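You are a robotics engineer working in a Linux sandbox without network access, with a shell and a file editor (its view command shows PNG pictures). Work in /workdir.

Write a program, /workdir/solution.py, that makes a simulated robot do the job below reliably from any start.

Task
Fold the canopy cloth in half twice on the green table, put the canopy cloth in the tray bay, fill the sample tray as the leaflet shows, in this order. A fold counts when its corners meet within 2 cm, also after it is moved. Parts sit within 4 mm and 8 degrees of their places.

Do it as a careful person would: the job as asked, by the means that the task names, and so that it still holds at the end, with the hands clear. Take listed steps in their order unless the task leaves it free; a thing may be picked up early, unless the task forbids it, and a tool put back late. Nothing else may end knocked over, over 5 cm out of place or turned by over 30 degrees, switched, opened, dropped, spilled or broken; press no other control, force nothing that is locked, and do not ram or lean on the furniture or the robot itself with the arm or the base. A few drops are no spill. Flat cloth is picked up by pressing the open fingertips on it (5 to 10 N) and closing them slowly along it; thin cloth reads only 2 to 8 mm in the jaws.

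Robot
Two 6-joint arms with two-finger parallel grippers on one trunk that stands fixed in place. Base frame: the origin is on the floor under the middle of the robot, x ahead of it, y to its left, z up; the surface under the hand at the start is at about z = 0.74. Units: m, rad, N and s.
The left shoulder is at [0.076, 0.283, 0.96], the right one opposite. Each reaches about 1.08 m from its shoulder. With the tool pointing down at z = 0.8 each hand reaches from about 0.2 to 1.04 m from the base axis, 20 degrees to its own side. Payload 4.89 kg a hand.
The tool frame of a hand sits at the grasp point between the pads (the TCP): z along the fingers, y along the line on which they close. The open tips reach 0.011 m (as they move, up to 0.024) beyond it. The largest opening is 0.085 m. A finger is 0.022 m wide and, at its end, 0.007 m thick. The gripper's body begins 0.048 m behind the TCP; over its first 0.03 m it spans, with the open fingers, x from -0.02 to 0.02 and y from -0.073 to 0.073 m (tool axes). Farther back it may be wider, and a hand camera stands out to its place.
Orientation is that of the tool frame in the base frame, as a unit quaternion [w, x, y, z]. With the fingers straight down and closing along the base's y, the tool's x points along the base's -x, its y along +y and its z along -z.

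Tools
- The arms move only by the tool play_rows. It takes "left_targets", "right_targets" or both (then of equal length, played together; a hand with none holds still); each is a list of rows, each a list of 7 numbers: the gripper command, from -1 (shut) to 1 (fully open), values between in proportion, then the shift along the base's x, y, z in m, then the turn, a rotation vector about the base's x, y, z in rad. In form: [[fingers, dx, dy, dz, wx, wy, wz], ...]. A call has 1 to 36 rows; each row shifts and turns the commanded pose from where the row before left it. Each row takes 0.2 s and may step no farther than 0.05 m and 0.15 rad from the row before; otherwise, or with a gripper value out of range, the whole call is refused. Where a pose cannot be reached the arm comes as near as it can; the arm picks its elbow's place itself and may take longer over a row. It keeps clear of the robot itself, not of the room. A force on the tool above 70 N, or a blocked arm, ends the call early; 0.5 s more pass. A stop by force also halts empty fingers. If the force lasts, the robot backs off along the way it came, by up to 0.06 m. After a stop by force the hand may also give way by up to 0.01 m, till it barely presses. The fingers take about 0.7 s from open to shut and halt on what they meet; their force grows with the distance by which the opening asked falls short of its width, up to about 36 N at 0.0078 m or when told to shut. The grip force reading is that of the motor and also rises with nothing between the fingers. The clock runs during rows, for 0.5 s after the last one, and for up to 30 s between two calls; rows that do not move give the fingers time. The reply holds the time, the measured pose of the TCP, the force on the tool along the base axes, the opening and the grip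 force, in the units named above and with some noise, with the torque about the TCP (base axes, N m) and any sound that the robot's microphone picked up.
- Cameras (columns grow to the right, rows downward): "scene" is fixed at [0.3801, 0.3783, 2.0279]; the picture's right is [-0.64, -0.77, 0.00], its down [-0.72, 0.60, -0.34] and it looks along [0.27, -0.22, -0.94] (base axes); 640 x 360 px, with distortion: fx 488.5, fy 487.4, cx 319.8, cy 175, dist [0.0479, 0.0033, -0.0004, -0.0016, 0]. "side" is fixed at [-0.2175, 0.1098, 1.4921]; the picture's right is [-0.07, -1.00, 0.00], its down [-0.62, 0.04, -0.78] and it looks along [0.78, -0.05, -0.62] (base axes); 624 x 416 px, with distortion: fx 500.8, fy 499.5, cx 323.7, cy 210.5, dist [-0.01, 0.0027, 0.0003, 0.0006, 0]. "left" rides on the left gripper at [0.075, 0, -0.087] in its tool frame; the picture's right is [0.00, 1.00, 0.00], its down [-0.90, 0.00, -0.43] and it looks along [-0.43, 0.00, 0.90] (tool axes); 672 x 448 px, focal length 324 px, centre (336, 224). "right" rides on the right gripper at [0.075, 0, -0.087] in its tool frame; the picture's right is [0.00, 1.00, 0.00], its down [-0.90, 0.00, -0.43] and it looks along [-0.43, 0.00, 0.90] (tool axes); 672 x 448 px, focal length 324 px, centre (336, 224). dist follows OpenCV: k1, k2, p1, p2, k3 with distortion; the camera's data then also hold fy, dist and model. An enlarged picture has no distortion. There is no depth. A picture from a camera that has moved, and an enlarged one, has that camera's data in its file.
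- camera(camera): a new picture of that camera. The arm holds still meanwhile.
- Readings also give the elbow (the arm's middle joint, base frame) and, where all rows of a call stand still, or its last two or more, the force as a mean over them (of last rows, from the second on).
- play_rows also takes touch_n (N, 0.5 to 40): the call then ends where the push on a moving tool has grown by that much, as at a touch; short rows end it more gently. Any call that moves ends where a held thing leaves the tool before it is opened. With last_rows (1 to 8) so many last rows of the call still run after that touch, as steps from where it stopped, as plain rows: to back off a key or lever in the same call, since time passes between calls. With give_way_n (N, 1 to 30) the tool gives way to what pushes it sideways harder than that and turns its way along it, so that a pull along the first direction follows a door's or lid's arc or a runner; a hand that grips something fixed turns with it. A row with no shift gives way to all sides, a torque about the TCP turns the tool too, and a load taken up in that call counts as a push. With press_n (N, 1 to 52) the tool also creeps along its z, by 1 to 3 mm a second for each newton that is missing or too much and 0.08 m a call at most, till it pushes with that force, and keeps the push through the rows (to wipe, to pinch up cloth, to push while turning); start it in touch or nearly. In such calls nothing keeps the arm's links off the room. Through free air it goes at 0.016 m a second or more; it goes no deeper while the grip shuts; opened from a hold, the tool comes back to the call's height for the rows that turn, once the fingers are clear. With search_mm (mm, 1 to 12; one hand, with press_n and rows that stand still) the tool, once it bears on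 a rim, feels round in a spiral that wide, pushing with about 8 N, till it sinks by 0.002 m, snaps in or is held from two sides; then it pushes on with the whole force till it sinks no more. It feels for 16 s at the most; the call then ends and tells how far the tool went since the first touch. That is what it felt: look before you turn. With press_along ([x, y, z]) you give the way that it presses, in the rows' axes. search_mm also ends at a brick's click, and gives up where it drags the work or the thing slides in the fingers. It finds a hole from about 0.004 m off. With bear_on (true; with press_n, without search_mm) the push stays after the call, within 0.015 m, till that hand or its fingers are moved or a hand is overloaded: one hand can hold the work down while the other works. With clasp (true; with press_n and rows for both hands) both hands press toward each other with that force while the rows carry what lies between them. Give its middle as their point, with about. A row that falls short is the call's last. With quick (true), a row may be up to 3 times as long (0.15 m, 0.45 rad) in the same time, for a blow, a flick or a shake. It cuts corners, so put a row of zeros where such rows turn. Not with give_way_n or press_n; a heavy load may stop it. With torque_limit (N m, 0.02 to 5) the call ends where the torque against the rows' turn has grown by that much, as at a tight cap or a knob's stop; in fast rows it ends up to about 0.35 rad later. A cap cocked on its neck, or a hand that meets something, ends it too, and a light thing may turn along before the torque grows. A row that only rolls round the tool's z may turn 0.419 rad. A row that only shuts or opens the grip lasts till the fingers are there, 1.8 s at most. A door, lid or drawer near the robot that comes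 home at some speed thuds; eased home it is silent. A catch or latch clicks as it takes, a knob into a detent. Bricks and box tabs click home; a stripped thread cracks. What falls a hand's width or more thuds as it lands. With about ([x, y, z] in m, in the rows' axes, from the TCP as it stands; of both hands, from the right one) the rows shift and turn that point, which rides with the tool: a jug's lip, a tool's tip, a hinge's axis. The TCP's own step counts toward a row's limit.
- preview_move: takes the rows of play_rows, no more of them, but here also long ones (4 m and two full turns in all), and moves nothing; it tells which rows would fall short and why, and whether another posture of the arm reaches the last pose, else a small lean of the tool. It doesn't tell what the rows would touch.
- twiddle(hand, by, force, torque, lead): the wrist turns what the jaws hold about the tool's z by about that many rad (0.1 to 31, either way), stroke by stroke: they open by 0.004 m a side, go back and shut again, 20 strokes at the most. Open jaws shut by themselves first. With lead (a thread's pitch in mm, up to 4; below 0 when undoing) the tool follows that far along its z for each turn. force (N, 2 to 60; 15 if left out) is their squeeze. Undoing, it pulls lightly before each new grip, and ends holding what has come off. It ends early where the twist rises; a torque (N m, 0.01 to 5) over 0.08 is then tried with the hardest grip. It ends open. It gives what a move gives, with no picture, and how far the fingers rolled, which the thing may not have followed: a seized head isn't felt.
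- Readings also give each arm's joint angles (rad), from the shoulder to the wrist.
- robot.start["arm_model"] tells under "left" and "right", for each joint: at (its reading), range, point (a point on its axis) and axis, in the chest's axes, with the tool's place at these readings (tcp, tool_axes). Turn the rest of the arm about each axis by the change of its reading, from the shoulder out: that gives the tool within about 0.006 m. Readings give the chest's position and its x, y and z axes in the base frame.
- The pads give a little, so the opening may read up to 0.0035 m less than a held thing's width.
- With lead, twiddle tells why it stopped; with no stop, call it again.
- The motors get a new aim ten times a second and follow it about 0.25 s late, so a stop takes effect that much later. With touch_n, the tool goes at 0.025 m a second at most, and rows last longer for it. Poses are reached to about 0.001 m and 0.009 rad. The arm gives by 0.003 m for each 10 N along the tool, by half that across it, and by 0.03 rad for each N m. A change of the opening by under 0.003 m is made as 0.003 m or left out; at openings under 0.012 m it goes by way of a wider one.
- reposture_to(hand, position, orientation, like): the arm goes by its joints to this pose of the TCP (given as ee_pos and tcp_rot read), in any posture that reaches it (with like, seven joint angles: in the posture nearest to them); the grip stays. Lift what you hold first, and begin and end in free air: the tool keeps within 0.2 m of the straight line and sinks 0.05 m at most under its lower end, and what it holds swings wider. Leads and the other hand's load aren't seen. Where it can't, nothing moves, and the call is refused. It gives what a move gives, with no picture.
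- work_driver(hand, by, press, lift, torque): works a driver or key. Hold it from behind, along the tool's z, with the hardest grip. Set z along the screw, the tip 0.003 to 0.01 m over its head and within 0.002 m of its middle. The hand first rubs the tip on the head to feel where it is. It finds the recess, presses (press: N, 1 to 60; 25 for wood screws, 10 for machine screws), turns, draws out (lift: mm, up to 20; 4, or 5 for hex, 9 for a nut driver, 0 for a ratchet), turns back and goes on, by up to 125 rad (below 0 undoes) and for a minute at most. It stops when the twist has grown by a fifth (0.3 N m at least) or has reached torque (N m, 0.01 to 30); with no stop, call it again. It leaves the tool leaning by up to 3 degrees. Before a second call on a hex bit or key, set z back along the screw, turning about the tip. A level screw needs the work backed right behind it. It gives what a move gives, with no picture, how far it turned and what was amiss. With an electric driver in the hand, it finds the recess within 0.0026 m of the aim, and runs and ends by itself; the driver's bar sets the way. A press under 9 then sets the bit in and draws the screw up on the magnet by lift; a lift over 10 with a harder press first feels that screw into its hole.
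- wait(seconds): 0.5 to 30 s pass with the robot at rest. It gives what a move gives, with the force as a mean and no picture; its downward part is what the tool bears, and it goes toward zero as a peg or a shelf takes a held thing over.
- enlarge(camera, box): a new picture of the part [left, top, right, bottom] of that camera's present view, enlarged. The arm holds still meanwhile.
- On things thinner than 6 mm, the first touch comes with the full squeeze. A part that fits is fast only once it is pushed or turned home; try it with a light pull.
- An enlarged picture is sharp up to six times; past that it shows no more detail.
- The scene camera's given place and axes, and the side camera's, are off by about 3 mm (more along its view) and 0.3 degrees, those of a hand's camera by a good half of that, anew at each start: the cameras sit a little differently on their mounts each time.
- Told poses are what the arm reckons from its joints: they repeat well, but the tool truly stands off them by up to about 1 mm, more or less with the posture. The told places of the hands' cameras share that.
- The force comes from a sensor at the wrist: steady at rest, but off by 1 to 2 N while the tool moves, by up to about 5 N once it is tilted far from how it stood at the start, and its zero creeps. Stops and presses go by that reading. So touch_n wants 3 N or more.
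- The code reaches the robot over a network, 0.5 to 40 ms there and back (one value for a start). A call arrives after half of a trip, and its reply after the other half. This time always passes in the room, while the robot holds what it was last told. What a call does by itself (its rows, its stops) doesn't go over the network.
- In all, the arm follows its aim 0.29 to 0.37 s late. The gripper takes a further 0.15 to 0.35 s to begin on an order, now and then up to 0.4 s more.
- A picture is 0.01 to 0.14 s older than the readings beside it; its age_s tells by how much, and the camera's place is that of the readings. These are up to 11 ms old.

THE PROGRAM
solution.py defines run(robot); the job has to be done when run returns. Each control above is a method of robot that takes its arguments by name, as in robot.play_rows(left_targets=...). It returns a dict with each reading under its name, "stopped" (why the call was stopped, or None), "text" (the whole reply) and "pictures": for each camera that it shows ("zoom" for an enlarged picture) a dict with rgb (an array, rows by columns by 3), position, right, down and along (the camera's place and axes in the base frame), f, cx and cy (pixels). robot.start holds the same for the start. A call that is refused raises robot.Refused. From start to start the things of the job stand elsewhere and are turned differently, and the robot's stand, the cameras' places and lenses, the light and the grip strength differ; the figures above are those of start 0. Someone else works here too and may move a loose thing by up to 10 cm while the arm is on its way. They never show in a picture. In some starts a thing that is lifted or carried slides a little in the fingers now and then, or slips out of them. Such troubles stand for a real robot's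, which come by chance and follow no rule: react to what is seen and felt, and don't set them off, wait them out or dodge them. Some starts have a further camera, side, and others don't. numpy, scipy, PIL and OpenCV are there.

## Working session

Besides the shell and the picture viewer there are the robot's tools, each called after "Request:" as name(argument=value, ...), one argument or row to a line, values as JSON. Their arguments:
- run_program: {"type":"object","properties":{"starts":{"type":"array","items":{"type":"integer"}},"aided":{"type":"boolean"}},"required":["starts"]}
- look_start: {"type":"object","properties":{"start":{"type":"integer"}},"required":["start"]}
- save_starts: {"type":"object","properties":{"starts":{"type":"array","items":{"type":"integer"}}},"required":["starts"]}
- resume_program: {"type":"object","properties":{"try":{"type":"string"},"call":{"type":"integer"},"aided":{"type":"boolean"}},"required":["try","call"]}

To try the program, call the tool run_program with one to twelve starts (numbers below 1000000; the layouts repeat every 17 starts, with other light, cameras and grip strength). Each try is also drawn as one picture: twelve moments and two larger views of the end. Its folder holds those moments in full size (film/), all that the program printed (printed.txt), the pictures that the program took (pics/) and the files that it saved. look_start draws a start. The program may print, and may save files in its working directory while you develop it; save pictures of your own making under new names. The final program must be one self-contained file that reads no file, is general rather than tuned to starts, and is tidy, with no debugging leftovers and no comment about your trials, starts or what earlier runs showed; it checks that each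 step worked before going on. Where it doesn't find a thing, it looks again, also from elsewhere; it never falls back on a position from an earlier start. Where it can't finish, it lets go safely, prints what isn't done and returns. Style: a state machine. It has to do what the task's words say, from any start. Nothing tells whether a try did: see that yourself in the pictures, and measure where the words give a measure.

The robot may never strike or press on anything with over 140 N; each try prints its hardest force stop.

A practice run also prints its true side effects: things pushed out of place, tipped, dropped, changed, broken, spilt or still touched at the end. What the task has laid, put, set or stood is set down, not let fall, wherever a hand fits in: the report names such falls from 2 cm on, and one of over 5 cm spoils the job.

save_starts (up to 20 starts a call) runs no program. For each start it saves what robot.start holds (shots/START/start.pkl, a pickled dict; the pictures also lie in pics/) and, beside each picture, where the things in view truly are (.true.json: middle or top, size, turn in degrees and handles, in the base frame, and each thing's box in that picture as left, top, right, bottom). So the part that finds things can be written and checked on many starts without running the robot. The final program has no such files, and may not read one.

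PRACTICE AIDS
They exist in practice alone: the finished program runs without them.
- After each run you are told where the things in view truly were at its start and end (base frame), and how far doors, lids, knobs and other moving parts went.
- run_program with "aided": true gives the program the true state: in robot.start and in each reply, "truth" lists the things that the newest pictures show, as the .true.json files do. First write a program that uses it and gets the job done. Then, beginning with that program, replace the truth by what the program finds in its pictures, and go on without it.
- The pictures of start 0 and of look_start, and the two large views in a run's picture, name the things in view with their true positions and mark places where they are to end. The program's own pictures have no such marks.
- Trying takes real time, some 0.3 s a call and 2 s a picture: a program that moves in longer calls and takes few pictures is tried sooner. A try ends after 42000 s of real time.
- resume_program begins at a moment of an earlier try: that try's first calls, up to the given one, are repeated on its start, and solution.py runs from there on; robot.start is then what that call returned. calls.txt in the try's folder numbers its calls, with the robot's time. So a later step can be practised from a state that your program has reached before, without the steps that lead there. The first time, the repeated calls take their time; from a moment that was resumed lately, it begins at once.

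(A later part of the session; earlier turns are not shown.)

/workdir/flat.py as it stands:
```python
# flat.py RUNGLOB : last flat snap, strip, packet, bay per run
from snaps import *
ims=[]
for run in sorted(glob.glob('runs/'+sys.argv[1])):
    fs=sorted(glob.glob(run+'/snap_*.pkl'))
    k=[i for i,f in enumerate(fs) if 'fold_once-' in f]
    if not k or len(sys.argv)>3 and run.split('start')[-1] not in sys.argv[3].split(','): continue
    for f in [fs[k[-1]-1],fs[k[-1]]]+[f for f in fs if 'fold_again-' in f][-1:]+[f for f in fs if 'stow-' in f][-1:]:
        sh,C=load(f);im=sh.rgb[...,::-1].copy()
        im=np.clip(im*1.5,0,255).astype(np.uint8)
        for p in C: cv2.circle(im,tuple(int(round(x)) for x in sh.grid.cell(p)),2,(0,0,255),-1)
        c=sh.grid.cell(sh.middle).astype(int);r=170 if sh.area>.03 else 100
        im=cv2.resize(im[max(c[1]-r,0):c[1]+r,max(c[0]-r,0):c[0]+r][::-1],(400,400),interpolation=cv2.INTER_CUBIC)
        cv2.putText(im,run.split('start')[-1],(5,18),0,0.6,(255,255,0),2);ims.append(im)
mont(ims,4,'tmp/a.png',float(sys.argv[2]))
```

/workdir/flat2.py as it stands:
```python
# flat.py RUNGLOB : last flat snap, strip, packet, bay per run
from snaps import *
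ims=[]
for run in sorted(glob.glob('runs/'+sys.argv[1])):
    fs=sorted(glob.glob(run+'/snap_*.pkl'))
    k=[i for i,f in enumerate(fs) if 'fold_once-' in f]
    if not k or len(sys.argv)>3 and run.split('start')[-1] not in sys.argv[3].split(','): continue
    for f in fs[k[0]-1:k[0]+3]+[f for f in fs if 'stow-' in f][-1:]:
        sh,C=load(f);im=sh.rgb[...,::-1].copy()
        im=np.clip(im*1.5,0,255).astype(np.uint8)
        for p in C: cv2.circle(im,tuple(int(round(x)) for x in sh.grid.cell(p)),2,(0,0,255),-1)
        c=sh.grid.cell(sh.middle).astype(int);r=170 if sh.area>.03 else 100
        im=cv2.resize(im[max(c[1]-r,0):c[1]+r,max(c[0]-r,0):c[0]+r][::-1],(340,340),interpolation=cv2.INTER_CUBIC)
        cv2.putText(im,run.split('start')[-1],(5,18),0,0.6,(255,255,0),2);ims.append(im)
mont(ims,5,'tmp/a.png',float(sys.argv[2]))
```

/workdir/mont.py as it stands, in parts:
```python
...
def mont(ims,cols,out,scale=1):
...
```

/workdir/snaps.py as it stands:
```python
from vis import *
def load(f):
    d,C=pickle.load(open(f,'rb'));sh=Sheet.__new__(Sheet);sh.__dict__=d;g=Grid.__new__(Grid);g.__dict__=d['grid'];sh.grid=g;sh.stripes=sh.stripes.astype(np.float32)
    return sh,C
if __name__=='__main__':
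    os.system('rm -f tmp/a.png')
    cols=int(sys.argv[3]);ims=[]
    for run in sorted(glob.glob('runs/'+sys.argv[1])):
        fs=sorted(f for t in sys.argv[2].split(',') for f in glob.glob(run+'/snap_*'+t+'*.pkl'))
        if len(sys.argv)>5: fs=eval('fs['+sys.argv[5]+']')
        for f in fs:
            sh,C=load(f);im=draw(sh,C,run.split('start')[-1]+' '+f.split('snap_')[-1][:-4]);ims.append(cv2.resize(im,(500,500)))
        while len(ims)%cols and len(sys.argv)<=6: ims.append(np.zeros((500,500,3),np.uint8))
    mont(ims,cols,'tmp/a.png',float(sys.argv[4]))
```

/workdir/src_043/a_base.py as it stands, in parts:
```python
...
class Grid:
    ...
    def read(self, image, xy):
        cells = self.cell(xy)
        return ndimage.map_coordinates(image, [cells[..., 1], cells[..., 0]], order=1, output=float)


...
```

```bash
cd /workdir && python - <<'E'
s=open('flat.py').read()
s=s.replace("for f in [fs[k[-1]-1],fs[k[-1]]]+[f for f in fs if 'fold_again-' in f][-1:]","for f in fs[k[0]-1:k[0]+3]").replace("mont(ims,4","mont(ims,5").replace("(400,400)","(340,340)")
open('flat2.py','w').write(s)
E
python flat2.py '043*' 1 612,617,621,622,624,627
```

```text
(no output)
```

View /workdir/tmp/a.png

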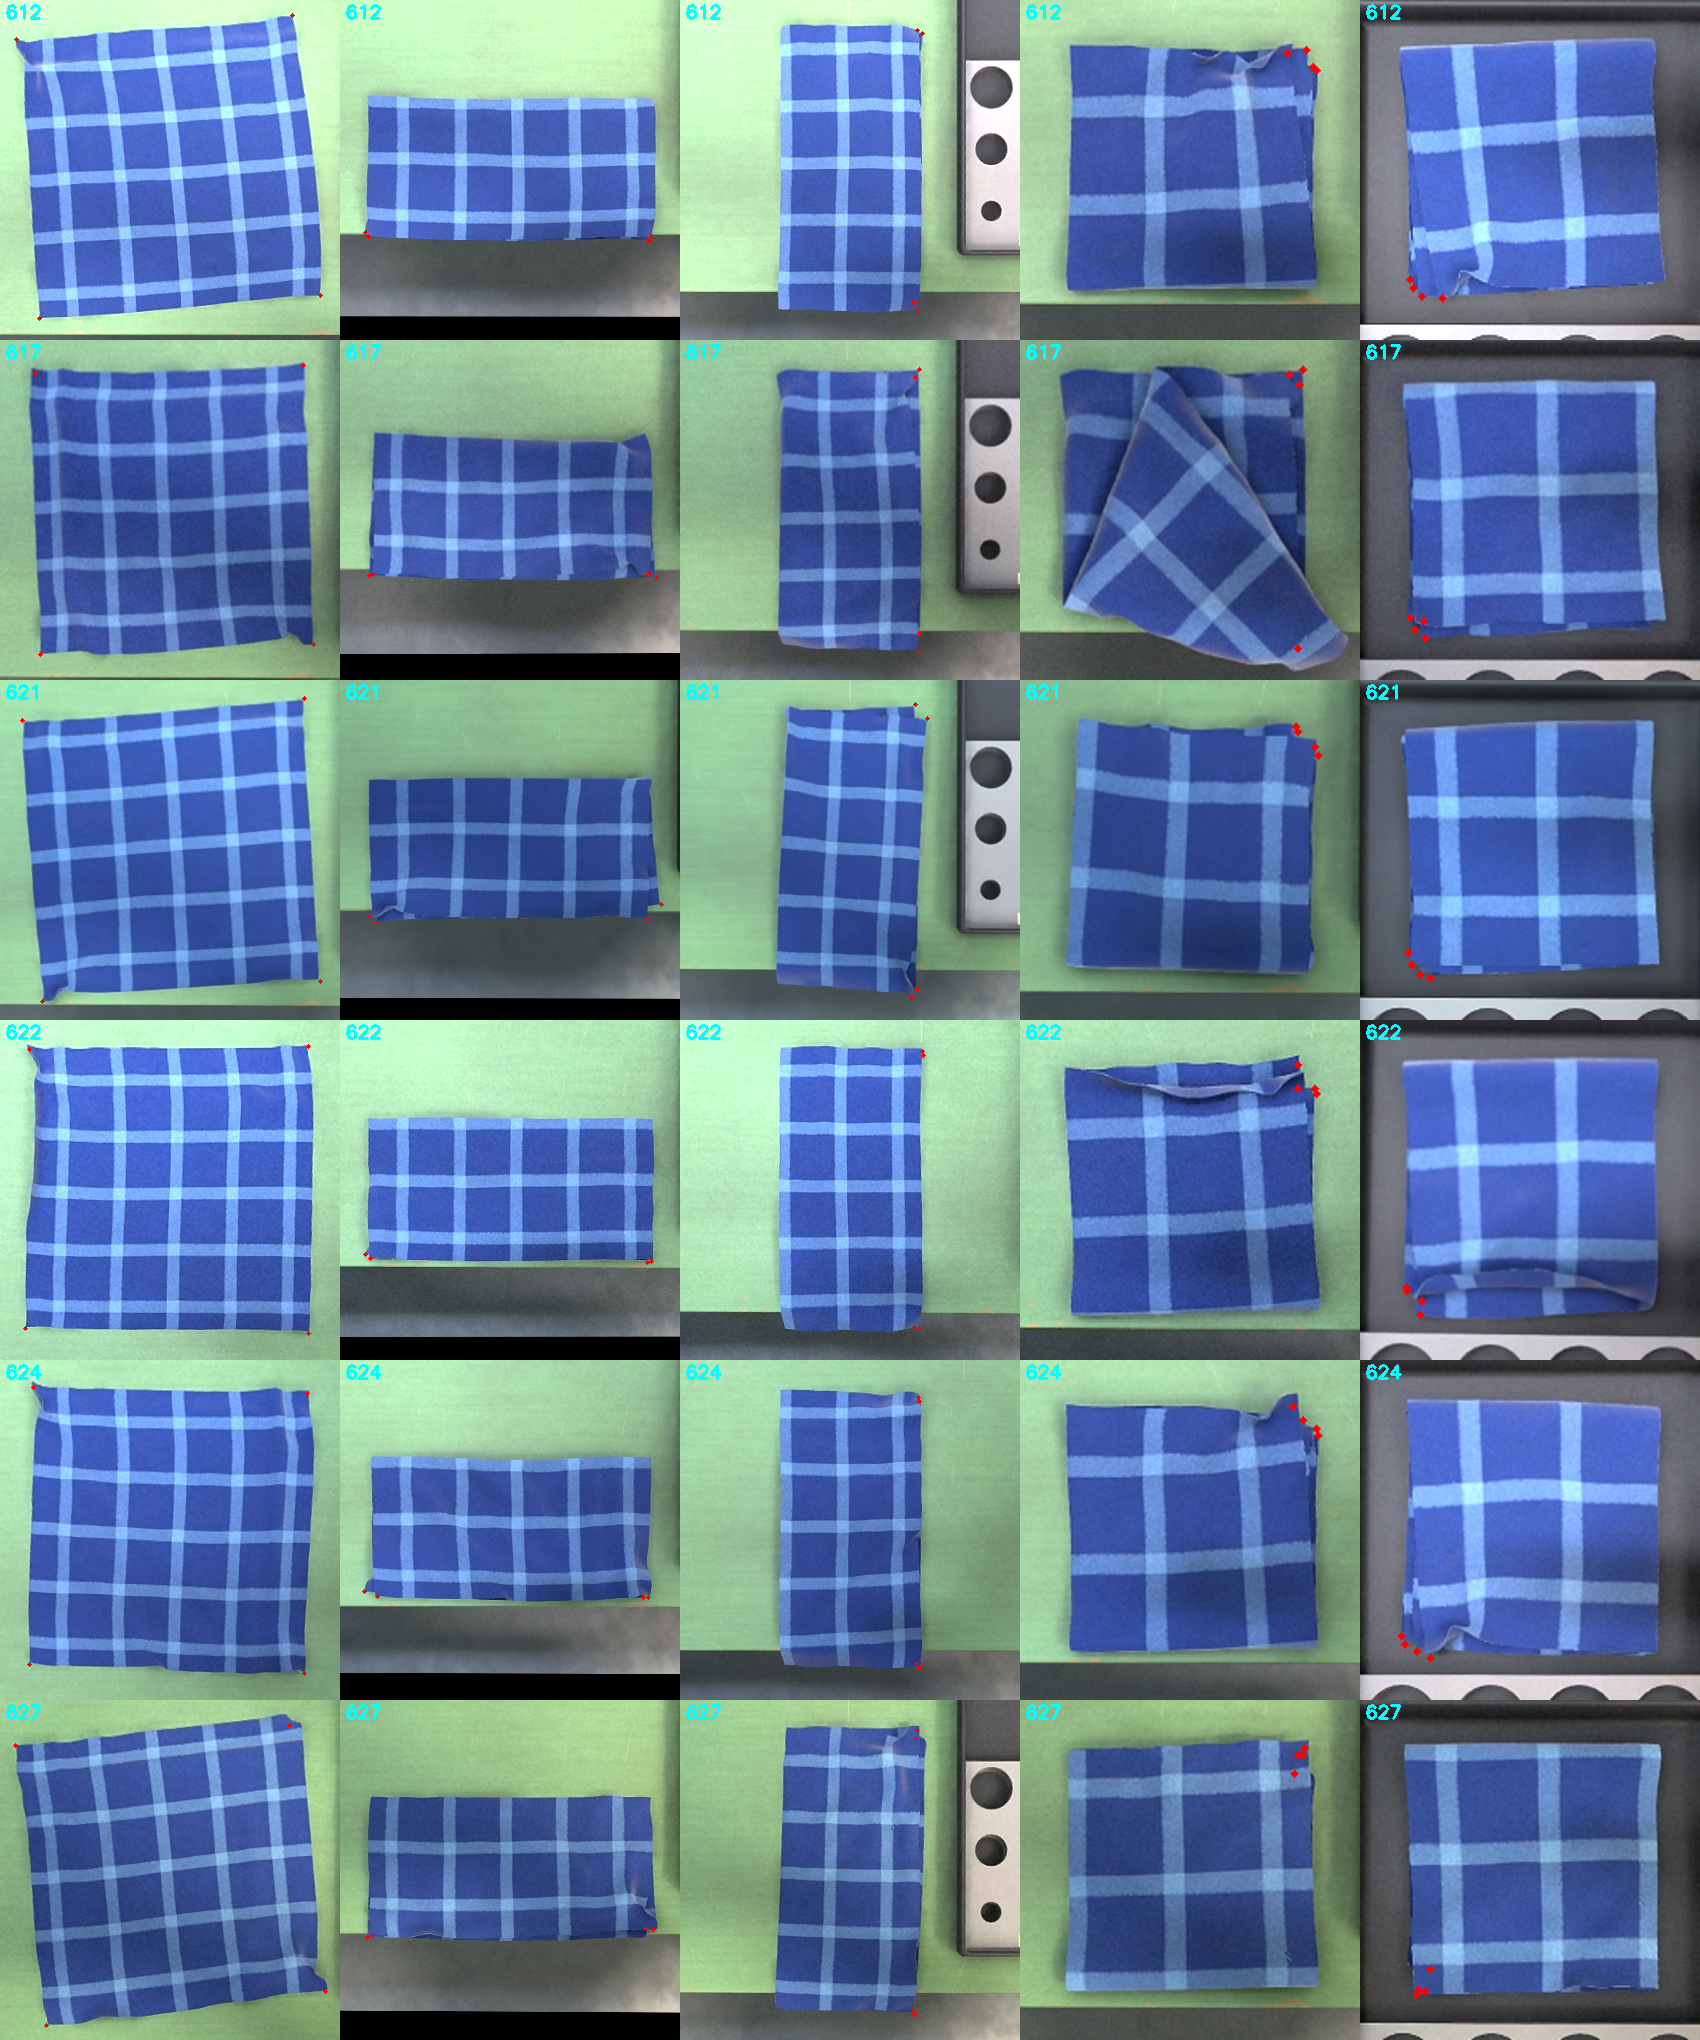

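```bash
cd /workdir && wc -l src/*.py && cat build.sh
```

```text
   491 src/a_base.py
   261 src/b_scene.py
   208 src/c_sheet.py
   706 src/d_cloth.py
   133 src/dbg.py
   310 src/e_parts.py
   376 src/f_fill.py
   355 src/g_job.py
    37 src/x_carry.py
     2 src/x_cloth.py
    17 src/x_drop.py
    47 src/x_exp.py
    39 src/x_exp38.py
    10 src/x_look.py
     9 src/x_parts.py
    73 src/x_pinch.py
     2 src/x_res.py
    21 src/x_spread.py
  3097 total
#!/bin/bash
# build.sh a b c -> solution.py ; stdin appended if "-" is given
cd /workdir/src; cat "$@" > /workdir/solution.py; python3 -m py_compile /workdir/solution.py
```

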